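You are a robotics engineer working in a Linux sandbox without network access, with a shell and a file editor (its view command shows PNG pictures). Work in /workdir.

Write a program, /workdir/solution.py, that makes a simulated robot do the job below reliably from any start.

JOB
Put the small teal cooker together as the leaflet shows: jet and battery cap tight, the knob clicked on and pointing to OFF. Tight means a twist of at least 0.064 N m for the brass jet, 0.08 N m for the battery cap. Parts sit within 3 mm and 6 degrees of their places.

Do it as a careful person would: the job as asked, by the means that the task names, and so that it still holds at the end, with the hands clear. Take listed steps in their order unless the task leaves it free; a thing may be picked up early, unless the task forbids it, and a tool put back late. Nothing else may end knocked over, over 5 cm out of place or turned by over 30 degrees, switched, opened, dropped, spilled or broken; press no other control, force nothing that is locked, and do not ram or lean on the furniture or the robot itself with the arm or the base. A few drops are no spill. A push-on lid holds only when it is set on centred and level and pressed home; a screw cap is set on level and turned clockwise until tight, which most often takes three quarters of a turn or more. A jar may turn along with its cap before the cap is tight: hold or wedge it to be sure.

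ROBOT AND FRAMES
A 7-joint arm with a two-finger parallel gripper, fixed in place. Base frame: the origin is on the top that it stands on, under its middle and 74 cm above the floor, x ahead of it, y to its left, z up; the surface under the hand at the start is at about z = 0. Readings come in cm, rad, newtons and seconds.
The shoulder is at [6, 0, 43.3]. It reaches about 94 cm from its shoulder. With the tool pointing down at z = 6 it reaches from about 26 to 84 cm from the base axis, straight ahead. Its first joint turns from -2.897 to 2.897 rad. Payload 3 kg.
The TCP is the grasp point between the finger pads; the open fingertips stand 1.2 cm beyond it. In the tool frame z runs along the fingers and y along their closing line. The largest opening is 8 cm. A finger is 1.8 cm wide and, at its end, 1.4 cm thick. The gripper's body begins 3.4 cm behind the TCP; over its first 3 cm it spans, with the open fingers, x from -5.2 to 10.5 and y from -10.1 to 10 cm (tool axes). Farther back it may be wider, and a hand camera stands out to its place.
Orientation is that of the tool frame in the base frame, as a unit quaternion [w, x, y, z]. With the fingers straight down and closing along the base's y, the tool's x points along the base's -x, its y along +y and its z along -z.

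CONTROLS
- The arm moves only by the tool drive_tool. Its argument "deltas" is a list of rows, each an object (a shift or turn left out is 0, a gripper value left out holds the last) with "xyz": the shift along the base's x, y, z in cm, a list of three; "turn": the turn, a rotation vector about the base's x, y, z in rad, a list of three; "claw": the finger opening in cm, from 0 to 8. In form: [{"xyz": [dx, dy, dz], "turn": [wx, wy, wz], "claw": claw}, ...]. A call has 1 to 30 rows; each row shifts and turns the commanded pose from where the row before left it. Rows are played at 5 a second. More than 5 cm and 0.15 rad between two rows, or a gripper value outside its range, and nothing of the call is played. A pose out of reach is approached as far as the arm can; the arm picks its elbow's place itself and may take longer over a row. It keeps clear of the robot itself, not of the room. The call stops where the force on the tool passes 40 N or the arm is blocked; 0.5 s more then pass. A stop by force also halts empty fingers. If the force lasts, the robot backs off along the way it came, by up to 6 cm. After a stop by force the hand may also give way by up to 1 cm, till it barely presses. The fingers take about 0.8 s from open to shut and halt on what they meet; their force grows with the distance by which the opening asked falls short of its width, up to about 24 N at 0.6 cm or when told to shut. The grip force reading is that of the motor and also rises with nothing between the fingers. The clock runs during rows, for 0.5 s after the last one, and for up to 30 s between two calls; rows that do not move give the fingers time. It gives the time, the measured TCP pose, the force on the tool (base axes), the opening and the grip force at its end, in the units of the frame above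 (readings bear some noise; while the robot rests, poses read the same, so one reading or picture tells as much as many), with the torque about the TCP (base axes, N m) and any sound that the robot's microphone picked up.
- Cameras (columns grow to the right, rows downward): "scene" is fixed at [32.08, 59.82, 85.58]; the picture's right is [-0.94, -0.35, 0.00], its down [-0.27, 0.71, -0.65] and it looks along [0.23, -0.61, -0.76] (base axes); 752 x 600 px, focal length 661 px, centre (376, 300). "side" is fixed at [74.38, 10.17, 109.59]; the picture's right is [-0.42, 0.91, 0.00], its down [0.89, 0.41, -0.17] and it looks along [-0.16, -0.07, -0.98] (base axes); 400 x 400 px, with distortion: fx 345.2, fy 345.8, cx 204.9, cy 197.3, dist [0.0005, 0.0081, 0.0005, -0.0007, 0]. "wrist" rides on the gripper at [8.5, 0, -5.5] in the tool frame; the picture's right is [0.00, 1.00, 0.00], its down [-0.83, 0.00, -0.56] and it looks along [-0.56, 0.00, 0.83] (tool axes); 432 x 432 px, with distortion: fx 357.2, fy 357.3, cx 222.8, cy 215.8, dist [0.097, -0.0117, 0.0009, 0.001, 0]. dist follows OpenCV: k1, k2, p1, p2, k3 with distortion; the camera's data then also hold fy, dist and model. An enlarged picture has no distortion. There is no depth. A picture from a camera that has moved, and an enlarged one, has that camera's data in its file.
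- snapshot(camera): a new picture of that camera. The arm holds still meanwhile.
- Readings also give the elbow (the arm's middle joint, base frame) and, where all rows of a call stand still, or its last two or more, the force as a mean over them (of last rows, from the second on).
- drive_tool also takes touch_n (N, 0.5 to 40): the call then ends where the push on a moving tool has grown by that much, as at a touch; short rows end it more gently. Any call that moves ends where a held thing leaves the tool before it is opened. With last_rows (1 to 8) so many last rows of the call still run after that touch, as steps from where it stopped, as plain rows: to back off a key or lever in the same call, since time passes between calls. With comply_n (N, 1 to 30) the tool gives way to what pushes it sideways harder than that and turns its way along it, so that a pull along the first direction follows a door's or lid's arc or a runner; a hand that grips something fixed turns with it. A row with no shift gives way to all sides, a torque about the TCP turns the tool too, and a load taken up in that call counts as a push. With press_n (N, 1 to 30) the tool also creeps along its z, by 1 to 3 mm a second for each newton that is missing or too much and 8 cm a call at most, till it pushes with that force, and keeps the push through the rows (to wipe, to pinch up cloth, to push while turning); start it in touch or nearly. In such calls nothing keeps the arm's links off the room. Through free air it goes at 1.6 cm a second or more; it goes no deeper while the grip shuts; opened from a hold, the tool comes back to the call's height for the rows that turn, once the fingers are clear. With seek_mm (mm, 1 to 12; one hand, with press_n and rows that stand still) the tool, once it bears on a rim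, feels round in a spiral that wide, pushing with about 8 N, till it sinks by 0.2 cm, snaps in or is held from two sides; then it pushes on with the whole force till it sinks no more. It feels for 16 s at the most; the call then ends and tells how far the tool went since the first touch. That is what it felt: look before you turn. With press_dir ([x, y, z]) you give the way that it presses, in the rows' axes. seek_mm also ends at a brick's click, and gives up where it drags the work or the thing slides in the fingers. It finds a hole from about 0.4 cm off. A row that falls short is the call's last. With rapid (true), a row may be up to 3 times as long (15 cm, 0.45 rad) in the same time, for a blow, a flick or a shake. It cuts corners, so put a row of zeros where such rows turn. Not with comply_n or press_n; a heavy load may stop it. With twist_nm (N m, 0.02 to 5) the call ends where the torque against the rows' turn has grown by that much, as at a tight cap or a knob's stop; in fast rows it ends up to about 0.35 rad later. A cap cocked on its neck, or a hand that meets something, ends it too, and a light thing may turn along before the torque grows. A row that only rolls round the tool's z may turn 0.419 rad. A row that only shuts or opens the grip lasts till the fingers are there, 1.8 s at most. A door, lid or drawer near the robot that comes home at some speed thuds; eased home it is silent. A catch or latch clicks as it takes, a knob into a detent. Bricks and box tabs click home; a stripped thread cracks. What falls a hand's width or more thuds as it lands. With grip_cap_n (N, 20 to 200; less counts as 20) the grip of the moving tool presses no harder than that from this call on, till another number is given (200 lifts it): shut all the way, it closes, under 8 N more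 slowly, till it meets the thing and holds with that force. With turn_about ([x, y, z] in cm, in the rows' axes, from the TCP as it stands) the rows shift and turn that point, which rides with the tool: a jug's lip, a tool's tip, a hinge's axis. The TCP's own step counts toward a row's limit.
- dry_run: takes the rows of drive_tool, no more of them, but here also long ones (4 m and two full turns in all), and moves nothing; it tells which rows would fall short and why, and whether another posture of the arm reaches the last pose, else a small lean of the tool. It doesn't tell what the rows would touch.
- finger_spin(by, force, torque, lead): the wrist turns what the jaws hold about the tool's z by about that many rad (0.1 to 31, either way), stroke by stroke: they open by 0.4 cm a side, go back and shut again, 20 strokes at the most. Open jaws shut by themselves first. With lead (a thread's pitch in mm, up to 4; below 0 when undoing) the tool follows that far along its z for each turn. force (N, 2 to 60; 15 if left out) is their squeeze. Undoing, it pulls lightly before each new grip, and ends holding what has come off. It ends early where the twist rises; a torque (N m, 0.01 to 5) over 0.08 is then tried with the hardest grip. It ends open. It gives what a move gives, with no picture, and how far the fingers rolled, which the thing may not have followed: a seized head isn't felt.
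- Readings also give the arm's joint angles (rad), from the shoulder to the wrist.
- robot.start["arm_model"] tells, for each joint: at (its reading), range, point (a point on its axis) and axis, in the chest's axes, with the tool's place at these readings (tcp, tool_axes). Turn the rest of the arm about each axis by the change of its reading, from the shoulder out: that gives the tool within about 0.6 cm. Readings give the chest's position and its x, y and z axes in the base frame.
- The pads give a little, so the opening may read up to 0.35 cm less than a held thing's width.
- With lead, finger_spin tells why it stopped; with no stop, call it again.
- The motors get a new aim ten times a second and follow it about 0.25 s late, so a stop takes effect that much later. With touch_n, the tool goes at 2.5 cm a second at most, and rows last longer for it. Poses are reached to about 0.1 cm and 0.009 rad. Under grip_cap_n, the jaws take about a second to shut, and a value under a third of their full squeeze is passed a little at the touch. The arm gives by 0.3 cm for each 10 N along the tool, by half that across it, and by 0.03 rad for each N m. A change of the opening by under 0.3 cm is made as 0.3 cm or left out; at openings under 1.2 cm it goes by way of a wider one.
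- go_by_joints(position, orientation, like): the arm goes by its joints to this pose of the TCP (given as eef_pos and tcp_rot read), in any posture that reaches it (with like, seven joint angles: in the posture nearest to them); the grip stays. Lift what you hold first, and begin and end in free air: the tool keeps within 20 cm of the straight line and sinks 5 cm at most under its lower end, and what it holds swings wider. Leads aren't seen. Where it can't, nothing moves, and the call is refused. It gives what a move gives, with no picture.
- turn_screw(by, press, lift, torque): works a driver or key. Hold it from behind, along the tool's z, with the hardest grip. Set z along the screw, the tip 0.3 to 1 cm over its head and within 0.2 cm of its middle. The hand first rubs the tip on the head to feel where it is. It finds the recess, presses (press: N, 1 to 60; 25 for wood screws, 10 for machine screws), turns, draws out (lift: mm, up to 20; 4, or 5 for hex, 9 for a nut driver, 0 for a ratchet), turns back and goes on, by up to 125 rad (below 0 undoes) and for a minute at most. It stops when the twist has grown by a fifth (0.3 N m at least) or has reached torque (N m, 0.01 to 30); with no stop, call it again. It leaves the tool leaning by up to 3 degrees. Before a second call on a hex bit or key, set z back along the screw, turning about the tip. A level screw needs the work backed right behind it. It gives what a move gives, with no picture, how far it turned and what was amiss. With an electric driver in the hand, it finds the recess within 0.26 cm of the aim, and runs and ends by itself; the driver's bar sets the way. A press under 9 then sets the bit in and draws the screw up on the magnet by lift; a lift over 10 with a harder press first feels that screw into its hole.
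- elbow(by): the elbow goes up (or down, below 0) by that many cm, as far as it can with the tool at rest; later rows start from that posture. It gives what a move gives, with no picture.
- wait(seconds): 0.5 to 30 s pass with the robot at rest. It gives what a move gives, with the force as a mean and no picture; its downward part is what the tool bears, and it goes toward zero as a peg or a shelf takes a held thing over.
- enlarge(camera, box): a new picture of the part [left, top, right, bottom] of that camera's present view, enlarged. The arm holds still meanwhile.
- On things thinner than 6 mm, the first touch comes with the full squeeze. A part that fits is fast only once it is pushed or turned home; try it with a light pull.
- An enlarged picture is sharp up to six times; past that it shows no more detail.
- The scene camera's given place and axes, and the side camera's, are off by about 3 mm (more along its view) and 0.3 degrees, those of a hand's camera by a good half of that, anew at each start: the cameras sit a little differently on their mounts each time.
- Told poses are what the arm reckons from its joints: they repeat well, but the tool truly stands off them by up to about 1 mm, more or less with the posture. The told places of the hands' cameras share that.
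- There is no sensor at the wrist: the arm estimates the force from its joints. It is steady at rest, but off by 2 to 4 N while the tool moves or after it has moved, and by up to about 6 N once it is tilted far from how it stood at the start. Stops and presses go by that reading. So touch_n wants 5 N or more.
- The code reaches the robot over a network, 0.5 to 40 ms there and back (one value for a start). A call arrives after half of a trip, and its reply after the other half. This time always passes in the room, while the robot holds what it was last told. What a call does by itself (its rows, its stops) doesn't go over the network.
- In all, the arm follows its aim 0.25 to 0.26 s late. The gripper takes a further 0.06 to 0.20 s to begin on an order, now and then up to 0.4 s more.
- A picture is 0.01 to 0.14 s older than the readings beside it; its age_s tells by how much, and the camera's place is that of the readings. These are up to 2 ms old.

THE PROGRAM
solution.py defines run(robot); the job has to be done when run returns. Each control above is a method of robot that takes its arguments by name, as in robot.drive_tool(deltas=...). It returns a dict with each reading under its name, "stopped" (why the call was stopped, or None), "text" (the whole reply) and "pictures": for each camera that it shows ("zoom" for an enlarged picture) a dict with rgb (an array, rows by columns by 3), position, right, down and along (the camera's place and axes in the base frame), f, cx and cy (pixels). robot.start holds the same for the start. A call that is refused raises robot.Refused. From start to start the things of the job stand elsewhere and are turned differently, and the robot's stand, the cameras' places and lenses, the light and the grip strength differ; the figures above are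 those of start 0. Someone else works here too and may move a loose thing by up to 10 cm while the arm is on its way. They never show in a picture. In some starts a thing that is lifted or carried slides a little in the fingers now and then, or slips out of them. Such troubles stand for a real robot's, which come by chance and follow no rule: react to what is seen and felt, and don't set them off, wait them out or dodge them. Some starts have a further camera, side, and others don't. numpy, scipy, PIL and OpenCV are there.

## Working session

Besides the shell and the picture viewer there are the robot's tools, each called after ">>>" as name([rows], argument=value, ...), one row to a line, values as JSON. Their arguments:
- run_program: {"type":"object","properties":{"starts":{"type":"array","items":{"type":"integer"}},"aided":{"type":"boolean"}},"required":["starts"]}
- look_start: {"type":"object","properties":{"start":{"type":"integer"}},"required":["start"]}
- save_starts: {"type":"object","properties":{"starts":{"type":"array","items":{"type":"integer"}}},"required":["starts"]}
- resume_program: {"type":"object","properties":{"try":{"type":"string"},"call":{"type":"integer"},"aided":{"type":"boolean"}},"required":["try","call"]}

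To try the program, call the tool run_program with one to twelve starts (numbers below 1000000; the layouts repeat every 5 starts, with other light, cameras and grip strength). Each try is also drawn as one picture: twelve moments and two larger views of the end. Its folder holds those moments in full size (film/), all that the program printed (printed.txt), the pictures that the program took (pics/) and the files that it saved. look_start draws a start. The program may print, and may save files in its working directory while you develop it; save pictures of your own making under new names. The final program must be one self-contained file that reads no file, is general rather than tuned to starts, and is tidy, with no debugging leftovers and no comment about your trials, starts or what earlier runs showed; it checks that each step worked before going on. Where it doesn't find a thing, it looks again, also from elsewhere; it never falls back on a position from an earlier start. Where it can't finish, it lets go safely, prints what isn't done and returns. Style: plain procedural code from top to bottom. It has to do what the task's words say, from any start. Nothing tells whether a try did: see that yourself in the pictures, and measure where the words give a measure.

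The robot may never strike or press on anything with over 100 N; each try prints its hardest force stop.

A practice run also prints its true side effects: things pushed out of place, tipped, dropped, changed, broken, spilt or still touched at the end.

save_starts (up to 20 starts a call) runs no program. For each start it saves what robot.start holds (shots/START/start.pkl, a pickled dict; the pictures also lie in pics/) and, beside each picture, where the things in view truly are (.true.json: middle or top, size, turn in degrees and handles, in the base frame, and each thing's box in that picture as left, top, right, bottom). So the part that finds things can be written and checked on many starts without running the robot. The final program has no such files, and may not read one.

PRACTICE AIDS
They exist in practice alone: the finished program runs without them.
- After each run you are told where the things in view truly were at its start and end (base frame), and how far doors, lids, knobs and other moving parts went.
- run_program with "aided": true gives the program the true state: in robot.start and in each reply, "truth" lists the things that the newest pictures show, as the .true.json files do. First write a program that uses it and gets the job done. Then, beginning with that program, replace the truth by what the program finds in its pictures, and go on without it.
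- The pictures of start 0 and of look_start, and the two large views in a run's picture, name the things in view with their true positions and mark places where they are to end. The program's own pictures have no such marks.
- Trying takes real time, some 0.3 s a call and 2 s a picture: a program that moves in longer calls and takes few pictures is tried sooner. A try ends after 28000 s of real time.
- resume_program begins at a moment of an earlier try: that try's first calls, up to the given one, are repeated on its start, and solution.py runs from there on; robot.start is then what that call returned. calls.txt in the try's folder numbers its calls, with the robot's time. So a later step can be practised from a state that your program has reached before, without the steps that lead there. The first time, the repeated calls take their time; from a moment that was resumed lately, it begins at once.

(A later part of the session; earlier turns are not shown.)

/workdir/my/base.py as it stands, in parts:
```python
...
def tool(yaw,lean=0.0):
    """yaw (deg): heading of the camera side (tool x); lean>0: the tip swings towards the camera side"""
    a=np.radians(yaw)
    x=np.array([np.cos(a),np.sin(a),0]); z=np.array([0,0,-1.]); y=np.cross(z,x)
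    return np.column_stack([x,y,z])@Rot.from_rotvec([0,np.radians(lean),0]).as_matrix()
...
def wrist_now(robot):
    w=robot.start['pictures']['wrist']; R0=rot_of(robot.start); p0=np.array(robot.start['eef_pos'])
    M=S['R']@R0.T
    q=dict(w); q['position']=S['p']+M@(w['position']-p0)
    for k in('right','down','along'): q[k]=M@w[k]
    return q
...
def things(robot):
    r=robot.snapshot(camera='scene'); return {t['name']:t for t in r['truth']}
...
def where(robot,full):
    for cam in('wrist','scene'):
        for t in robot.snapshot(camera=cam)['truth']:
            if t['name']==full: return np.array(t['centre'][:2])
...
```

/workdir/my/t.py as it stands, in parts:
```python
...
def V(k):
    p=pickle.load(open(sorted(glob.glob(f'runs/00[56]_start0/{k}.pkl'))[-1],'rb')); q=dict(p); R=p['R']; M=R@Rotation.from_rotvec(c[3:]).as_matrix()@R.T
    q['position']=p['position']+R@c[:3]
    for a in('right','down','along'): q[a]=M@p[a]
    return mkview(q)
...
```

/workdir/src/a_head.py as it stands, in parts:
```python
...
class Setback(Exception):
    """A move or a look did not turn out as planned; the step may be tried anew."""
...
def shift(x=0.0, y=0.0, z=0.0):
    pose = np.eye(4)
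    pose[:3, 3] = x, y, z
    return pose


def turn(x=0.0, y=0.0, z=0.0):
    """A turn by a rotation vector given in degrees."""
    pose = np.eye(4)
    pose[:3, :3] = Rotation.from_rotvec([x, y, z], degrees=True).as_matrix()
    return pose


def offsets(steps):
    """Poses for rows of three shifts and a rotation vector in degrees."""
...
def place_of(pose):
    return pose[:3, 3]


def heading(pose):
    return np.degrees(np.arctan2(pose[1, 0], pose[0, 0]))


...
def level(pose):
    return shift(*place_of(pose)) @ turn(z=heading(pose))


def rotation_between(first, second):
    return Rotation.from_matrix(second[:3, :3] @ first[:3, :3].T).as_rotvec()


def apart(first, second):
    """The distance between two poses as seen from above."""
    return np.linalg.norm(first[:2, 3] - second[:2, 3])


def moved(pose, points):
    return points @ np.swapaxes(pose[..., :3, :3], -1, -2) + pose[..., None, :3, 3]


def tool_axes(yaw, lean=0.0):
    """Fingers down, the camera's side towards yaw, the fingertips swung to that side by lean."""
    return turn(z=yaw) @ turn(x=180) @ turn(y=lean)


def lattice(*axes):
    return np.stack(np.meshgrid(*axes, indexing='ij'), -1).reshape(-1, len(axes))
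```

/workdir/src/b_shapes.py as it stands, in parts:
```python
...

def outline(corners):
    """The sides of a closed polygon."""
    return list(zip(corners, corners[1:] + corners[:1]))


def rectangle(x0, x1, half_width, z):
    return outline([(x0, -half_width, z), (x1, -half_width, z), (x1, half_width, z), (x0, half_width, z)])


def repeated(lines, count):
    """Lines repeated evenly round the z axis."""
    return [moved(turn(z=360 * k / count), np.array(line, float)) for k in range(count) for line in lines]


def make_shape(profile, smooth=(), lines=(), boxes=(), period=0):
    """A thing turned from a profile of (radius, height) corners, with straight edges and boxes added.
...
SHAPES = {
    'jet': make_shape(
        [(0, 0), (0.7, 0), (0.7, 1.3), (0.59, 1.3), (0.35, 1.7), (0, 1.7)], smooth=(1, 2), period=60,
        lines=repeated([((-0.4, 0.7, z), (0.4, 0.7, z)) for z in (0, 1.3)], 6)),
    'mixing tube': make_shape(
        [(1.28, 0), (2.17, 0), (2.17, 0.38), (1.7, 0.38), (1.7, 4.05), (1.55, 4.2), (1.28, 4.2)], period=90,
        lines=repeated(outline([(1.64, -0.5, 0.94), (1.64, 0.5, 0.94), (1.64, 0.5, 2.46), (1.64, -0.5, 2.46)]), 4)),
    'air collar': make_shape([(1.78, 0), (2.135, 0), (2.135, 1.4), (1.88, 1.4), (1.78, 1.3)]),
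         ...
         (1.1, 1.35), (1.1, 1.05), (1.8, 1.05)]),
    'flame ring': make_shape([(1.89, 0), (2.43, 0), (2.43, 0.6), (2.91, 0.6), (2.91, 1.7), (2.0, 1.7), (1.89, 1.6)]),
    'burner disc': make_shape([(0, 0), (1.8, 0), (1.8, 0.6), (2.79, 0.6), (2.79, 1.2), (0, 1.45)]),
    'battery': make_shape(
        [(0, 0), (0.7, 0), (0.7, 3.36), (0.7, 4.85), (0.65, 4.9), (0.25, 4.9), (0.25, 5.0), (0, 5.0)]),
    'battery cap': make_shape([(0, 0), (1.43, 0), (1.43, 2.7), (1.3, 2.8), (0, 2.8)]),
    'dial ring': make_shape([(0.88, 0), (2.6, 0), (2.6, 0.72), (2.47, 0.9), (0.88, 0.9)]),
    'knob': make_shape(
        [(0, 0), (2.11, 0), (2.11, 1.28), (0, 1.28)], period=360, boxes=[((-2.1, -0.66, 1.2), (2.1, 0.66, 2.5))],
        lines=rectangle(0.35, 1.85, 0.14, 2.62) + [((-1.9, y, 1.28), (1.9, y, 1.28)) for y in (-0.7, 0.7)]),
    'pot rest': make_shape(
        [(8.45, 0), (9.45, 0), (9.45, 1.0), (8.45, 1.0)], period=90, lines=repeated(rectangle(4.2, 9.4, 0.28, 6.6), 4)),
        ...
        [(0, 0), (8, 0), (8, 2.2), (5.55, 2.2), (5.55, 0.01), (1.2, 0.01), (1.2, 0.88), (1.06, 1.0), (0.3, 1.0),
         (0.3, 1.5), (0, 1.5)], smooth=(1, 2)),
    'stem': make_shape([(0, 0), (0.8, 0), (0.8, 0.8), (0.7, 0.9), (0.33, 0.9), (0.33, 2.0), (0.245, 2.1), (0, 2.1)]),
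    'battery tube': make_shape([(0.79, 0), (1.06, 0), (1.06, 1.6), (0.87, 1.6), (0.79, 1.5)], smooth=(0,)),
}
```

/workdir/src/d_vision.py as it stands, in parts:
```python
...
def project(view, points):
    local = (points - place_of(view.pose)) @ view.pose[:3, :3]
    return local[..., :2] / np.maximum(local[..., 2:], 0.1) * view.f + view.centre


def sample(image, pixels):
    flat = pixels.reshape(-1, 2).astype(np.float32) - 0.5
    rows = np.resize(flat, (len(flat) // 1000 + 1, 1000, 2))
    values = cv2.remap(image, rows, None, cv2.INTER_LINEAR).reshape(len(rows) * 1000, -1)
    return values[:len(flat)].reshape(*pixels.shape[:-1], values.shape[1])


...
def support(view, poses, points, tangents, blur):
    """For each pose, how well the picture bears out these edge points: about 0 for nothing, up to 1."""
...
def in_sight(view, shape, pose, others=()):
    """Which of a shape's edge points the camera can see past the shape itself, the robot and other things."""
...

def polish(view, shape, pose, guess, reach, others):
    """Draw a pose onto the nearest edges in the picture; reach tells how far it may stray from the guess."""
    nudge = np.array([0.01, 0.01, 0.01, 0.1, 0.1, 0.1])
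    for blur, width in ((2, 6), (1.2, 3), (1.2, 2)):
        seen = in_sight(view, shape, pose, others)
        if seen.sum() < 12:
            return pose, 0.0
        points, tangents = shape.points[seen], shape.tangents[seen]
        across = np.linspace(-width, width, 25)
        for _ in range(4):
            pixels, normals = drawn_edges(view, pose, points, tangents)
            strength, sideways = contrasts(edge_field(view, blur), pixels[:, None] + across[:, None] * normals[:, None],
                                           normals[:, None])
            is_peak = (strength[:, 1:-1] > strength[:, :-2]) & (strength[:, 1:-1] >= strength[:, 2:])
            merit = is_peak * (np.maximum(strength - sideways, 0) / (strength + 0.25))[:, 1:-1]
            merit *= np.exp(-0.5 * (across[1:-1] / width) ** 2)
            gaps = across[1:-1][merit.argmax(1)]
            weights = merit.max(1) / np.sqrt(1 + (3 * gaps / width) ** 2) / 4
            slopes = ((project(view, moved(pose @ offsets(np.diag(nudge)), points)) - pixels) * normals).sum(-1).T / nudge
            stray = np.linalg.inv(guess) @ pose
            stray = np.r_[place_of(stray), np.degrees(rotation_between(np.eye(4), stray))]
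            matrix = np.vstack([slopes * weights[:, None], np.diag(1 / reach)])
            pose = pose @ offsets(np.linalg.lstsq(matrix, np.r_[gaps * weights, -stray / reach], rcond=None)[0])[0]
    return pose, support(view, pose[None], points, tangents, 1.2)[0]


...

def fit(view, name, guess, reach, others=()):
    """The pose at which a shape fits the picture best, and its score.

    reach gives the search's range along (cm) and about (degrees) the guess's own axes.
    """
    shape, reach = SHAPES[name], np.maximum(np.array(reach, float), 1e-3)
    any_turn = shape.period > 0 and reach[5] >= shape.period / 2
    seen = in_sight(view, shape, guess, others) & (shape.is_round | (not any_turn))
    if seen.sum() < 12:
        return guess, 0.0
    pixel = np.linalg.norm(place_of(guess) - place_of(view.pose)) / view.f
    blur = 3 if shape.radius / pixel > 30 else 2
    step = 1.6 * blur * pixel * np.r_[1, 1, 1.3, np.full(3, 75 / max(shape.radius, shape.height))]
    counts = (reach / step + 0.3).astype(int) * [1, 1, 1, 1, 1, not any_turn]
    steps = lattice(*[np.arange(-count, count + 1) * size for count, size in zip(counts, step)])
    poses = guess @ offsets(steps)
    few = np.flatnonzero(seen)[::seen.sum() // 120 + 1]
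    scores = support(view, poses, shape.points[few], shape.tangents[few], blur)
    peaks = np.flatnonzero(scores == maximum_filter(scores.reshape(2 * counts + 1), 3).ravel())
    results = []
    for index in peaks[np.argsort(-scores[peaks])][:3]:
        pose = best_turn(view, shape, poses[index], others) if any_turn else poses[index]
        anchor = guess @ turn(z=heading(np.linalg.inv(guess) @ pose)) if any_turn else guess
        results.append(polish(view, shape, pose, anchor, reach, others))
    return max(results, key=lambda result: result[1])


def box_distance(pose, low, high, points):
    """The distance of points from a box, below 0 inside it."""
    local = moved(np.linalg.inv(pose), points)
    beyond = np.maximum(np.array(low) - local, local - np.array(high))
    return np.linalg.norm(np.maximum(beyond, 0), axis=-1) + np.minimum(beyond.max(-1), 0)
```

View /workdir/my/m.png

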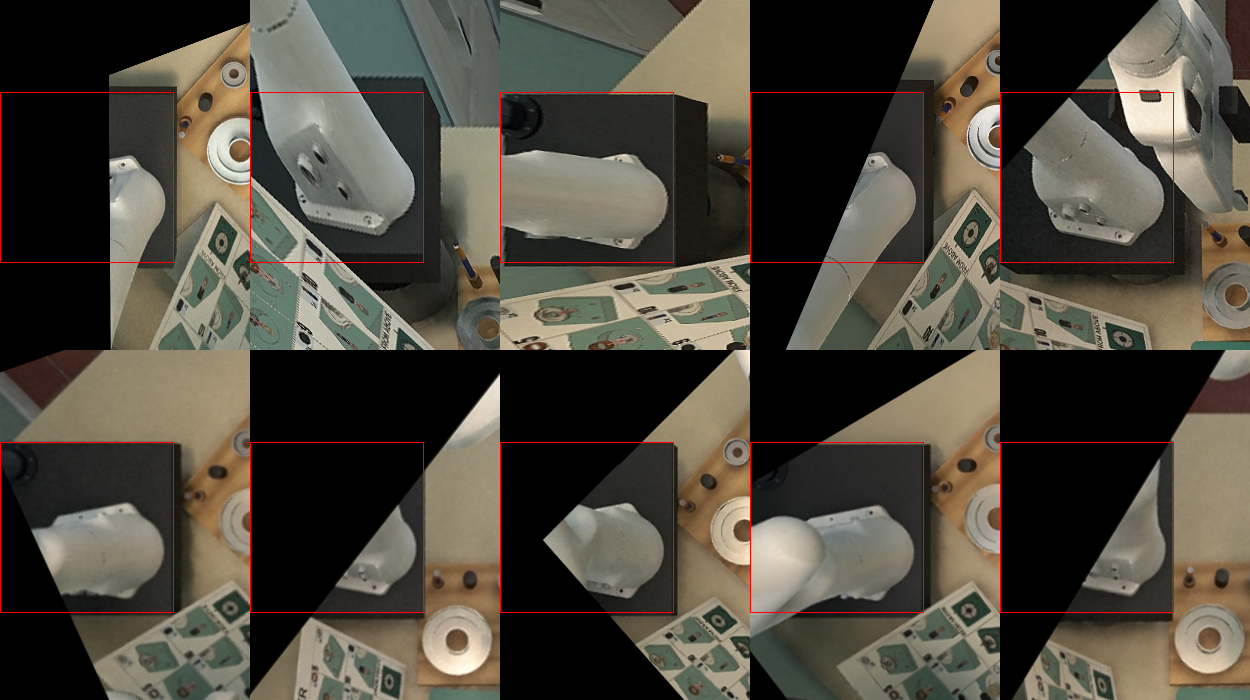

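```bash
cd /workdir; python3 - <<'E'
import re
s=open('src/b_shapes.py').read()
s=s.replace("""def rectangle(x0, x1, half_width, z):""","""def circle(x, y, radius, z):
    return outline([(x + radius * np.cos(a), y + radius * np.sin(a), z) for a in np.arange(10) * np.pi / 5])


def rectangle(x0, x1, half_width, z):""")
s=s.replace("""        lines=repeated(outline([(1.64, -0.5, 0.94), (1.64, 0.5, 0.94), (1.64, 0.5, 2.46), (1.64, -0.5, 2.46)]), 4)),""",
"""        lines=repeated([((1.62, y, 0.94), (1.62, y, 2.46)) for y in (-0.56, 0.56)], 4)),""")
s=s.replace("[(1.89, 0), (2.43, 0), (2.43, 0.6), (2.91, 0.6),","[(1.89, 0), (2.4, 0), (2.4, 0.6), (2.91, 0.6),")
s=s.replace("(2.79, 0.6), (2.79, 1.2), (0, 1.45)]","(2.79, 0.6), (2.79, 1.18), (0, 1.45)]")
s=s.replace("[(0, 0), (1.43, 0), (1.43, 2.7), (1.3, 2.8), (0, 2.8)]","[(0, 0), (1.43, 0), (1.41, 2.7), (0, 2.75)]")
s=s.replace("boxes=[((-2.1, -0.66, 1.2), (2.1, 0.66, 2.5))],\n        lines=rectangle(0.35, 1.85, 0.14, 2.62) + [((-1.9, y, 1.28), (1.9, y, 1.28)) for y in (-0.7, 0.7)]),",
 "boxes=[((-2, -0.6, 1.2), (2, 0.6, 2.6))],\n        lines=rectangle(0.3, 1.79, 0.14, 2.71) + [((-1.9, y, 1.28), (1.9, y, 1.28)) for y in (-0.65, 0.65)]),")
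s=s.replace("(0.3, 1.5), (0, 1.5)], smooth=(1, 2)),","(0.3, 1.57), (0.2, 1.7), (0, 1.7)], smooth=(1, 2)),")
s=s.replace("""smooth=(0,)),
}
""","""smooth=(0,)),
    'cooker': make_shape(
        [(5.55, 4), (8, 4), (8, DECK), (5.55, DECK)], smooth=(0, 1, 2), period=360,
        boxes=[((-12.4, -17.4, 0), (12.4, 11.4, 3.9)), ((-12.4, -17.4, 0), (12.4, -6, 6.1)),
               ((-12.4, 6, 0), (12.4, 11.4, 6.1)), ((-12.4, -6, 0), (-6, 6, 6.1)), ((6, -6, 0), (12.4, 6, 6.1))],
        lines=outline([(-12.5, -17.5, DECK), (12.5, -17.5, DECK), (12.5, 11.5, DECK), (-12.5, 11.5, DECK)]) * 3
        + circle(*VALVE, 0.75, 7.05) + circle(*IGNITER, 1.06, 7.8)),
}

FEATURES = {'boss': shift(*BURNER, 4.0), 'stem': shift(*VALVE, DECK), 'battery tube': shift(*IGNITER, DECK)}


def make_part(site, guide, entry, seat, width, tips, end=None, offset=0.0, pitch=0.0, torque=0.0, leans=(0, 15, 28, 40)):
    \"\"\"How a part is held and where it goes.

    guide is the thing that it is centred on. Its underside meets that thing at the height entry, comes to rest
    at seat, and lies at end once it is screwed or pressed home. The jaws hold it over width, offset from its
    middle, with the fingertips that far (tips) above its underside.
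    \"\"\"
    return SimpleNamespace(site=site, guide=guide, entry=entry, seat=seat, end=end or seat, width=width, tips=tips,
                           offset=offset, pitch=pitch, torque=torque, leans=leans)


PARTS = {
    'jet': make_part(BURNER, 'boss', 5.7, 5.4, 1.45, 0.22, end=5.0, pitch=1.0, torque=0.1),
    'mixing tube': make_part(BURNER, 'boss', 5.0, 4.0, 3.4, 2.0),
    'air collar': make_part(BURNER, 'mixing tube', 8.2, 4.38, 4.22, 0.2),
    'spill dish': make_part(BURNER, 'mixing tube', 6.2, 5.5, 5.45, 0.5),
    'burner cup': make_part(BURNER, 'mixing tube', 8.2, 7.2, 5.75, 0.5),
    'flame ring': make_part(BURNER, 'burner cup', 9.3, 8.7, 5.77, 0.72),
    'burner disc': make_part(BURNER, 'flame ring', 10.4, 9.8, 5.5, 0.68),
    'battery': make_part(IGNITER, 'battery tube', 7.8, 6.0, 1.35, 2.1, end=4.0, leans=(0, 28, 45, 52, 60, 66)),
    'battery cap': make_part(IGNITER, 'battery tube', 7.8, 7.17, 2.83, 0.8, end=6.6, pitch=2.0, torque=0.13),
    'dial ring': make_part(VALVE, 'stem', 7.1, 6.2, 5.13, 0.12),
    'knob': make_part(VALVE, 'stem', 8.3, 7.3, 1.24, 1.45, end=7.2),
    'pot rest': make_part(BURNER, 'spill dish', 6.8, 6.2, 0.6, 5.1, offset=5.2),
}
""")
s=s.replace("def outline(corners):","DECK = 6.2\nBURNER, VALVE, IGNITER = (0.0, 0.0), (7.0, -13.8), (-7.0, -13.8)\n\n\ndef outline(corners):")
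open('src/b_shapes.py','w').write(s)
s=open('src/d_vision.py').read()
s=s.replace('''def polish(view, shape, pose, guess, reach, others):
    """Draw a pose onto the nearest edges in the picture; reach tells how far it may stray from the guess."""
    nudge =''','''def polish(view, shape, guess, reach, others):
    """Draw a pose onto the nearest edges in the picture; reach tells how far it may stray."""
    pose = guess
    nudge =''')
s=s.replace('''def fit(view, name, guess, reach, others=()):''','''def fit(view, name, guess, reach, others=(), pivot=None):''')
s=s.replace("along (cm) and about (degrees) the guess's own axes.","along (cm) and about (degrees) the guess's own axes; the search tilts the\n    shape about the point pivot, if one is given.")
s=s.replace("""    poses = guess @ offsets(steps)
""","""    hinge = np.eye(4) if pivot is None else shift(*moved(np.linalg.inv(guess), pivot[None])[0])
    poses = guess @ hinge @ offsets(steps) @ np.linalg.inv(hinge)
""")
s=s.replace("""        anchor = guess @ turn(z=heading(np.linalg.inv(guess) @ pose)) if any_turn else guess
        results.append(polish(view, shape, pose, anchor, reach, others))""","""        results.append(polish(view, shape, pose, reach, others))""")
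i=s.index("def box_distance"); box=s[i:]; s=s[:i]
open('src/d_vision.py','w').write(s)
open('src/a_head.py','a').write(box)
E
cat > src/c_arm.py <<'E'
# ---------------------------------------------------------------------------------------------- the arm

def forward(arm, joints):
    """The tool's poses for rows of joint angles, with a point on each joint's axis and its direction."""
    chain = np.tile(np.eye(4), (len(joints), 1, 1))
    points, axes = [], []
    for point, axis, angles in zip(arm.points, arm.axes, np.degrees(joints - arm.at).T):
        points.append(moved(chain, point[None])[:, 0])
        axes.append(chain[:, :3, :3] @ axis)
        chain = chain @ shift(*point) @ offsets(np.outer(angles, np.r_[0, 0, 0, axis])) @ shift(*-point)
    return chain @ arm.tool, np.stack(points, 1), np.stack(axes, 1)


def solve(arm, poses):
    """Joint angles with the elbow up for tool poses, and how far they stay from their ends (-1: out of reach)."""
    poses = np.asarray(poses)
    wrists = poses[:, :3, 3] - 20 * poses[:, :3, 2] - arm.points[0]
    joints = np.tile([0, 0.3, 0, 2.0, 0, 1.0, 0], (len(poses), 1))
    joints[:, 0] = np.arctan2(wrists[:, 1], wrists[:, 0])
    middle = (arm.low[6] + arm.high[6]) / 2
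    roll = joints[:, 0] - np.arctan2(-poses[:, 0, 1], poses[:, 1, 1])
    joints[:, 6] = (roll - middle + np.pi) % (2 * np.pi) + middle - np.pi
    for _ in range(40):
        reached, points, axes = forward(arm, joints)
        turns = Rotation.from_matrix(poses[:, :3, :3] @ np.swapaxes(reached[:, :3, :3], 1, 2)).as_rotvec()
        errors = np.hstack([(poses - reached)[:, :3, 3] / 30, turns])
        slopes = np.concatenate([np.cross(axes, reached[:, None, :3, 3] - points) / 30, axes], 2)
        slopes[:, 2] = 0
        steps = (slopes @ np.linalg.solve(np.swapaxes(slopes, 1, 2) @ slopes + 1e-4 * np.eye(6), errors[..., None]))[..., 0]
        joints = np.clip(joints + steps / np.maximum(1, np.abs(steps).max(1, keepdims=True) / 0.4), arm.low, arm.high)
    margins = np.minimum(joints - arm.low, arm.high - joints).min(1)
    return joints, np.where(np.linalg.norm(errors, axis=1) < 0.003, margins, -1)


def strain(arm, poses):
    """A cost for poses near the joints' ends or with the wrist stretched straight; infinite out of reach."""
    joints, margins = solve(arm, poses)
    cost = 5 * np.maximum(0, 0.3 - margins) + 2 * np.maximum(0, 0.3 - joints[:, 5]) + 0.1 * np.abs(joints[:, 4])
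    return np.where(margins > 0.05, cost + 0.08 * np.abs(joints[:, 6]), np.inf)


def hand_balls(job, opening):
    """Balls (x, y, z, radius) in the tool's frame that fill the hand and what it holds."""
    balls = [(0, y, -5.8, 2.3) for y in np.linspace(-8, 8, 9)] + [(0, y, -8.2, 3.2) for y in np.linspace(-7.2, 7.2, 7)]
    balls += [(0, 0, z, 5.5) for z in (-14, -19, -24)] + [(8.9, 0, -6.1, 2.5), (5, 0, -8.5, 1.2)]
    for side in (-1, 1):
        balls += [(0, side * (opening / 2 + 0.7), z, 0.9) for z in (0.4, -0.8)] + [(0, side * (opening / 2 + 1.4), -2.4, 1.3)]
    if job.held:
        radius = SHAPES[job.held].radius
        rim = [(radius * np.cos(a), radius * np.sin(a), 0) for a in np.arange(24) * np.pi / 12] + [(0, 0, 0)]
        balls += [(*point, 0) for point in moved(job.grip, np.array(rim))]
    return np.array(balls)


def clearance(job, tools, opening, ignore=()):
    """For each tool pose, the least distance between the hand and the known things."""
    balls = hand_balls(job, opening)
    centres = moved(np.asarray(tools), balls[:, :3])
    gaps = [box_distance(*box, centres) for name, box in job.boxes.items() if name not in ignore]
    for name, pose in job.things.items():
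        if name not in (*ignore, job.held, 'cooker', 'boss'):
            local = moved(np.linalg.inv(pose), centres)
            outside = np.hypot(local[..., 0], local[..., 1]) - SHAPES[name].radius
            above = np.maximum(local[..., 2] - SHAPES[name].height, -local[..., 2])
            gaps.append(np.hypot(np.maximum(outside, 0), np.maximum(above, 0)) + np.minimum(np.maximum(outside, above), 0))
    return (np.min(gaps, 0) - balls[:, 3]).min(-1)


def take_in(job, reply):
    """Note a reply's readings. Raises a Setback where the held part has left the fingers."""
    w, x, y, z = reply['tcp_rot']
    job.tool = shift(*reply['eef_pos'])
    job.tool[:3, :3] = Rotation.from_quat([x, y, z, w]).as_matrix()
    job.joints, job.opening = np.array(reply['joint angles']), reply['opening']
    job.push = reply['contact_force'][2]
    if job.held:
        name = job.held
        job.things[name] = job.tool @ job.grip
        if 'left the tool' in str(reply['stopped']) or job.opening < 0.6 * PARTS[name].width:
            job.held = None
            lose(job, name)
            raise Setback(f'the {name} slipped out of the fingers')
    return reply


def lose(job, name):
    """Forget a thing's pose, but keep it as the place to search first."""
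    if name in job.things:
        job.last_seen[name] = job.things.pop(name)


def rows_along(start, path):
    return [{'xyz': (place_of(after) - place_of(before)).tolist(), 'turn': rotation_between(before, after).tolist()}
            for before, after in zip([start, *path], path)]


def follow(job, path, **options):
    """Drive the tool through a list of poses. Returns why it was stopped, or None."""
    rows = rows_along(job.tool, path)
    for first in range(0, len(rows), 30):
        stopped = take_in(job, job.robot.drive_tool(deltas=rows[first:first + 30], **options))['stopped']
        if stopped:
            return stopped
    return None


def line(start, goal, shares):
    """Poses at these shares of the straight way between two poses."""
    poses = offsets(np.outer(shares, np.r_[0, 0, 0, np.degrees(rotation_between(start, goal))])) @ start
    poses[:, :3, 3] = place_of(start) + np.outer(shares, place_of(goal) - place_of(start))
    return poses


def paced(path):
    """Those poses of a finely divided path that make rows with a gentle start and stop."""
    shifts = np.linalg.norm(np.diff(path[:, :3, 3], axis=0), axis=1)
    turns = Rotation.from_matrix(path[1:, :3, :3] @ np.swapaxes(path[:-1, :3, :3], 1, 2)).magnitude()
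    effort = np.r_[0, np.cumsum(np.maximum(shifts / 4.0, turns / 0.12) + 1e-9)]
    speeds = np.minimum(np.arange(int(effort[-1]) + 3), np.arange(int(effort[-1]) + 3)[::-1])
    marks = np.cumsum(np.minimum(0.35 + 0.35 * speeds, 1))
    return path[np.minimum(np.searchsorted(effort, marks / marks[-1] * effort[-1]), len(path) - 1)]


def arrive(job, path):
    stopped = follow(job, path)
    if stopped:
        raise Setback(f'a move was stopped: {stopped}')
    if np.linalg.norm(place_of(job.tool - path[-1])) > 0.4 or np.linalg.norm(rotation_between(job.tool, path[-1])) > 0.03:
        raise Setback('the arm fell short of a pose')


def go_straight(job, goal):
    arrive(job, paced(line(job.tool, goal, np.linspace(0, 1, 300))))


def settle(job, goal):
    """Take out what is left of the error in the tool's place."""
    for _ in range(4):
        if np.linalg.norm(place_of(job.tool - goal) * [1, 1, 0.5]) > 0.025:
            arrive(job, line(job.tool, goal, [0.5, 1, 1]))


def feel_towards(job, goal, step):
    """Move slowly in a straight line. Returns True where the tool met something on the way."""
    count = int(np.linalg.norm(place_of(goal - job.tool)) / step) + 1
    return bool(follow(job, line(job.tool, goal, np.arange(1, count + 1) / count), touch_n=6))


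def way_to(job, goal):
    """A path to a pose that follows the joints, raised as far as it takes to pass over the known things."""
    shares = np.linspace(0, 1, 900)
    path = forward(job.arm, job.joints + np.outer(shares, solve(job.arm, [goal])[0][0] - job.joints))[0]
    path = path @ line(np.linalg.inv(path[0]) @ job.tool, np.linalg.inv(path[-1]) @ goal, shares)
    wanted = min(1.5, clearance(job, path[[0, -1]], job.opening).min() - 0.2)
    for height in (0, 12, 15, 18, 22, 27, 33, 40):
        floor = path[:, 2, 3].clip(min=height)
        rise = line(path[0], shift(z=floor[0] - path[0, 2, 3]) @ path[0], shares)
        sink = line(shift(z=floor[-1] - goal[2, 3]) @ goal, goal, shares)
        raised = np.concatenate([rise, path, sink])
        raised[len(shares):-len(shares), 2, 3] = floor
        if clearance(job, raised[::12], job.opening).min() >= wanted:
            return paced(raised)
    return None


def is_allowed(job, path):
    """Whether the robot finds a path within its reach and clear of itself."""
    chosen = np.unique(np.linspace(len(path) - 1, 0, 26).astype(int))
    return 'would fall short' not in job.robot.dry_run(deltas=rows_along(job.tool, [path[k] for k in chosen]))


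def restore_posture(job):
    """Bring the arm back to its elbow-up posture, with the tool at rest, where it has strayed far from it."""
    joints, margins = solve(job.arm, [job.tool])
    if margins[0] > 0.05 and np.abs(joints[0] - job.joints).max() > 0.6:
        swing = forward(job.arm, np.linspace(job.joints, joints[0], 20))[0]
        if clearance(job, swing, job.opening).min() > 2:
            x, y, z, w = Rotation.from_matrix(job.tool[:3, :3]).as_quat().tolist()
            try:
                take_in(job, job.robot.go_by_joints(position=place_of(job.tool).tolist(), orientation=[w, x, y, z],
                                                    like=joints[0].tolist()))
            except job.robot.Refused:
                pass


def travel_to_best(job, choices, costs):
    """Go to the first pose of the cheapest choice whose poses can all be reached. Returns that choice's number."""
    restore_posture(job)
    for number in np.argsort(costs)[:16]:
        path = way_to(job, choices[number][0]) if np.isfinite(costs[number]) else None
        if path is not None and is_allowed(job, [*path[::-1][::len(path) // 20 + 1][::-1], *choices[number][1:]]):
            arrive(job, path)
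            return number
    raise Setback('there is no clear way to the pose that is needed')


def set_jaws(job, opening):
    take_in(job, job.robot.drive_tool(deltas=[{'claw': float(min(opening, 8))}, {}]))


E
cat > src/e_look.py <<'E'
# ---------------------------------------------------------------------------------------------- looking

GOOD_FIT = 0.3
EYE_ANGLE = 34


def camera_pose(picture):
    pose = shift(*picture['position'])
    pose[:3, :3] = np.column_stack([picture['right'], picture['down'], picture['along']])
    return pose


def make_view(job, picture, pose, tool):
    """A picture with its camera, and the boxes of the robot that may hide things in it."""
    half = job.opening / 2
    screens = [job.boxes['plate'], (tool, (-2.4, -10.2, -11), (2.4, 10.2, -3.5))]
    for side in (tool, tool @ turn(z=180)):
        screens += [(side, (-1, half - 0.05, -1.2), (1, half + 1.5, 1.25)), (side, (-1.1, half + 0.5, -3.6), (1.1, half + 2.7, -1))]
    return SimpleNamespace(rgb=picture['rgb'], pose=pose, f=picture['f'], fields={}, screens=screens,
                           centre=np.array([picture['cx'], picture['cy']]))


def look(job, point=None, radius=0.0, camera='wrist'):
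    """A new picture, enlarged round a point where one is given."""
    whole = job.robot.start['pictures'][camera]
    size = np.array(whole['rgb'].shape[1::-1])
    middle, half = size / 2, size / 2
    if point is not None:
        pose = job.tool @ job.eye if camera == 'wrist' else camera_pose(whole)
        depth = max((point - place_of(pose)) @ pose[:3, 2], 1)
        half = size / size.min() * np.clip(radius / depth * whole['f'], size.min() / 12, size.min() / 2)
        middle = np.clip(project(make_view(job, whole, pose, job.tool), point), half, size - half)
    box = np.round(np.r_[middle - half, middle + half]).astype(int).tolist()
    picture = job.robot.enlarge(camera=camera, box=box)['pictures']['zoom']
    return make_view(job, picture, camera_pose(picture) @ (job.mount if camera == 'wrist' else np.eye(4)), job.tool)


def neighbours(job, name, pose):
    return [(SHAPES[other], place) for other, place in job.things.items()
            if other != name and apart(pose, place) < SHAPES[name].radius + SHAPES[other].radius + 8]


def middle_of(name, pose):
    return moved(pose, np.array([[0, 0, SHAPES[name].height / 2]]))[0]


def extent(name):
    return np.hypot(SHAPES[name].radius, SHAPES[name].height / 2)


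def measure(job, name, guess, reach, pivot=None):
    """The pose of a thing near a guess, from a new picture of the hand's camera, or None where it isn't seen."""
    view = look(job, middle_of(name, guess), 1.1 * extent(name) + max(reach[:3]))
    pose, score = fit(view, name, guess, reach, neighbours(job, name, guess), pivot)
    return pose if score > GOOD_FIT else None


def inward(job, point):
    """The heading from a point towards the arm's first joint."""
    return np.degrees(np.arctan2(*(job.arm.points[0] - point)[1::-1]))


def move_to_view(job, point, distance, yaw=0, lean=EYE_ANGLE):
    """Put the hand's camera at a distance from a point, with the tool as near to this yaw and lean as will do."""
    options = lattice(np.arange(-180, 180, 20), [0, 17, EYE_ANGLE, 48], [1, 1.2])
    tools = np.array([shift(*point) @ tool_axes(inward(job, point) + yaw + swing, slant)
                      @ shift(*-place_of(job.eye) - scale * distance * job.eye[:3, 2]) for swing, slant, scale in options])
    costs = strain(job.arm, tools) + np.abs(options - [0, lean, 1]) @ [0.01, 0.02, 4]
    costs[clearance(job, tools, job.opening) < 2] = np.inf
    travel_to_best(job, tools[:, None], costs)


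def ground_points(view, pixels, z):
    rays = np.column_stack([(pixels - view.centre) / view.f, np.ones(len(pixels))]) @ view.pose[:3, :3].T
    return place_of(view.pose) + rays * ((z - view.pose[2, 3]) / np.minimum(rays[:, 2:], -0.05))


def cooker_guesses(job, view):
    """Poses at which the deck's outline best covers a teal patch of the picture."""
    cells = lattice(np.arange(-90.0, 100), np.arange(-95.0, 95), [DECK])
    colours = sample(cv2.GaussianBlur(view.rgb, (0, 0), 1.5), project(view, cells)).astype(np.float32)
    red, green, blue = colours.T
    teal = np.clip(((green + blue) / 2 - red) / (green + 12) * 4 - 0.2, 0, 1) * (green > 0.85 * blue)
    around = lattice(np.arange(-27.0, 28), np.arange(-27.0, 28), [0.5])
    best = []
    for yaw in range(0, 180, 5):
        gaps = box_distance(turn(z=yaw), (-12.5, -14.5, -99), (12.5, 14.5, 99), around)
        deck, border = gaps < 0, (gaps > 1) & (gaps < 7)
        kernel = (deck / deck.sum() - 0.8 * border / border.sum()).reshape(55, 55)
        scores = cv2.filter2D(teal.reshape(190, 190), -1, kernel).ravel()
        scores *= np.abs(np.linalg.norm(cells[:, :2] - job.arm.points[0][:2], axis=1) - 52) < 28
        best.append((scores.max(), *cells[scores.argmax(), :2], yaw))
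    score, x, y, yaw = max(best)
    return [shift(x, y) @ turn(z=yaw + flip) @ shift(y=3) for flip in (0, 180)] if score > 0.15 else []


def spot_cooker(job):
    """The cooker's rough pose from whichever camera shows it best, or None."""
    found = []
    for camera in job.robot.start['pictures']:
        guesses = cooker_guesses(job, look(job, camera=camera))
        if guesses:
            view = look(job, moved(guesses[0], np.array([[0, -3, DECK]]))[0], 23, camera)
            found += [fit(view, 'cooker', guess, [2.5, 2.5, 0.3, 0.2, 0.2, 8]) for guess in guesses]
    pose, score = max(found, key=lambda result: result[1], default=(None, 0))
    return level(pose) if score > 0.2 else None


def put_cooker(job, pose):
    """Note the cooker's pose, which its features and the parts fitted to it share."""
    change = pose @ np.linalg.inv(job.things.get('cooker', pose))
    job.things.update({name: change @ job.things[name] for name in job.done})
    job.things.update({name: pose @ place for name, place in FEATURES.items()}, cooker=pose)
    job.boxes['cooker'] = (pose, (-12.5, -17.5, 0), (12.5, 11.5, DECK))
    job.boxes.setdefault('leaflet', (pose @ shift(y=13) @ turn(x=-36), (-26, 0, 0), (26, 14, 33)))


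def topmost(job, site, feature):
    return ([feature] + [name for name in job.done if PARTS[name].site == site and name != 'pot rest'])[-1]


def find_cooker(job):
    """Find the cooker from afar, then take its pose from above by the things on its three sites."""
    for swing in (0, 35, -70, 105, -140):
        if swing:
            goal = shift(*job.arm.points[0]) @ turn(z=swing) @ shift(*-job.arm.points[0]) @ job.tool
            goal[2, 3] = 36
            travel_to_best(job, [[goal]], strain(job.arm, [goal]))
        pose = spot_cooker(job)
        if pose is None:
            continue
        put_cooker(job, shift(z=-pose[2, 3]) @ pose)
        move_to_view(job, moved(pose, np.array([[0, -7, DECK]]))[0], 30)
        sites = {BURNER: 'boss', VALVE: 'stem', IGNITER: 'battery tube'}
        names = [topmost(job, site, feature) for site, feature in sites.items()]
        seen = [measure(job, name, job.things[name], [1.8, 1.8, 0.1, 0.1, 0.1, 0]) for name in names]
        if all(place is not None for place in seen):
            ours, theirs = np.array(list(sites)) @ [1, 1j], np.array([place[:2, 3] for place in seen]) @ [1, 1j]
            yaw = np.angle(np.vdot(ours - ours.mean(), theirs - theirs.mean()))
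            origins = theirs - ours * np.exp(1j * yaw)
            if np.abs(origins - origins.mean()).max() < 0.3:
                put_cooker(job, shift(origins.mean().real, origins.mean().imag) @ turn(z=np.degrees(yaw)))
                return
    raise Setback('the cooker was not found')


def calibrate_camera(job):
    """Find how far the hand's camera sits off its told place, from views of the burner's boss from four sides."""
    axes, places = [], []
    for yaw, lean in ((0, 30), (-90, 0), (50, 0), (140, 0)):
        move_to_view(job, place_of(job.things['boss']), 16, yaw, lean)
        pose = measure(job, 'boss', job.things['boss'], [0.7, 0.7, 0.4, 0.1, 0.1, 0])
        if pose is None:
            raise Setback('the boss was not seen')
        axes.append((job.tool @ job.eye)[:3, :3])
        places.append(place_of(pose))
    matrix = np.vstack([np.hstack([np.eye(3), -axis]) for axis in axes] + [[0, 0, 0.5, 0, 0, 0]])
    values = np.r_[np.ravel(places), 0.5 * FEATURES['boss'][2, 3]]
    answer = np.linalg.lstsq(matrix, values, rcond=None)[0]
    if np.abs(matrix @ answer - values).max() > 0.2:
        raise Setback('the views of the boss disagree')
    job.mount = job.mount @ shift(*answer[3:])
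    put_cooker(job, shift(*answer[:2]) @ turn(z=heading(job.things['cooker'])))


def likely_places(job, view, name):
    """The poses in a wide picture at which a part's round edges find the most support, best first."""
    shape = SHAPES[name]
    axis = np.arange(4, view.rgb.shape[0] - 3, 2.5)
    points = ground_points(view, lattice(axis, axis), 1.0)
    on_deck = ground_points(view, lattice(axis, axis), DECK)
    over_cooker = box_distance(*job.boxes['cooker'], on_deck) < 0.01
    points[over_cooker] = on_deck[over_cooker]
    poses = offsets(np.hstack([points, 0 * points]))
    middle = shift(*ground_points(view, view.centre[None], 1.0)[0])
    few = np.flatnonzero(in_sight(view, shape, middle) & (shape.is_round | (shape.period == 60)))
    few = few[::len(few) // 60 + 1]
    scores = support(view, poses, shape.points[few], shape.tangents[few], 1.6)
    for other, place in job.things.items():
        if other in PARTS or other in FEATURES:
            scores[np.linalg.norm(points[:, :2] - place[:2, 3], axis=1) < 1.5] = 0
    peaks = np.flatnonzero(scores == maximum_filter(scores.reshape(len(axis), -1), 9).ravel())
    return [poses[index] for index in peaks[np.argsort(-scores[peaks])][:4] if scores[index] > 0.12]


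def search(job, names, point, distance, yaw=0):
    """Look at the ground round a point and note those of the named parts that are seen there."""
    move_to_view(job, point, distance, yaw)
    view = look(job)
    rough = [(*fit(view, name, guess, [0.3, 0.3, 0.1, 0.1, 0.1, 180 * bool(SHAPES[name].period)]), name)
             for name in names for guess in likely_places(job, view, name)]
    for guess, score, name in sorted(rough, key=lambda result: -result[1]):
        is_free = all(apart(guess, place) > 1.5 for other, place in job.things.items() if other != 'cooker')
        if name not in job.things and score > 0.25 and is_free:
            pose = measure(job, name, level(guess), [0.7, 0.7, 1.2, 0.1, 0.1, 180 * bool(SHAPES[name].period)])
            if pose is not None:
                job.things[name] = level(pose)


def find_parts(job, wanted):
    """Search until the wanted parts are found: where they were last seen, beside the cooker, then farther round."""
    cooker = job.things['cooker']
    views = [(job.last_seen[name], distance, yaw) for name in wanted if name in job.last_seen
             for distance, yaw in ((30, 0), (40, 70))]
    places = [(28, -3), (-28, -3), (30, 7), (-28, -12), (0, -4), (40, -6), (-40, -3), (18, -14), (-18, 6), (0, -22)]
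    views += [(cooker @ shift(x, y), 36, yaw) for yaw in (0, 70) for x, y in places]
    for pose, distance, yaw in views:
        if all(name in job.things for name in wanted):
            return
        try:
            search(job, [name for name in PARTS if name not in job.things], np.r_[pose[:2, 3], 1.0], distance, yaw)
        except Setback as setback:
            print(f'One view is left out: {setback}.')


E
cat > src/f_steps.py <<'E'
# ---------------------------------------------------------------------------------------------- handling

def spins(name):
    """Turns about its own axis that leave a part looking the same."""
    return [turn(z=angle) for angle in np.arange(0, 360, SHAPES[name].period or 15)]


def grip_on(name, lean):
    """The tool's pose in a part's frame while it holds the part."""
    corner = 1.2 * np.cos(np.radians(lean)) + 0.9 * np.sin(np.radians(lean))
    return shift(PARTS[name].offset, 0, PARTS[name].tips + corner) @ tool_axes(0, lean)


def pick_up(job, name, leans):
    """Take a part from where it lies and lift it clear."""
    part = PARTS[name]
    wide = min(part.width + 2.0, 8)
    set_jaws(job, wide)
    turns = [turn(), turn(z=180)] if name == 'knob' else spins(name)
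    options = [(spin, lean) for spin in turns for lean in leans]
    grips = np.array([spin @ grip_on(name, lean) for spin, lean in options])
    tools = job.things[name] @ grips
    lifted = shift(z=1.5) @ tools
    choices = np.stack([lifted @ shift(z=-5.5), tools, lifted], 1)
    ignore = [name] + ['cooker'] * bool(job.things[name][2, 3] > 3)
    gaps = np.min([clearance(job, choices[:, k], wide, ignore) for k in range(3)], 0)
    costs = strain(job.arm, tools) + strain(job.arm, choices[:, 0]) + 2 * np.maximum(0, 1.5 - gaps)
    costs += [0.03 * lean for _, lean in options]
    if name == 'knob':
        costs += strain(job.arm, job.things['cooker'] @ shift(*part.site, part.seat) @ grips)
    spin, lean = options[travel_to_best(job, choices, np.where(gaps > 0, costs, np.inf))]

    twist = 10 * bool(SHAPES[name].period)
    pose = measure(job, name, job.things[name], [0.8, 0.8, 0.3, 0.1, 0.1, twist])
    for _ in range(3):
        if pose is None:
            break
        job.things[name] = level(pose)
        goal = job.things[name] @ spin @ grip_on(name, lean)
        if np.linalg.norm(place_of(goal - job.tool)) > 3:
            go_straight(job, goal @ shift(z=-3.5))
        if feel_towards(job, goal, 0.5):
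            go_straight(job, job.tool @ shift(z=-5))
            lose(job, name)
            raise Setback(f'the fingers met something on the way to the {name}')
        settle(job, goal)
        pose = measure(job, name, job.things[name], [0.5, 0.5, 0.1, 0.1, 0.1, twist / 3])
        if pose is not None and apart(pose, job.things[name]) < 0.15:
            break
    if pose is None:
        go_straight(job, choices[0 if False else options.index((spin, lean)) if False else 0][0]) if False else None
        lose(job, name)
        raise Setback(f'the {name} is no longer where it was')
E
echo
```

```text
(no output)
```

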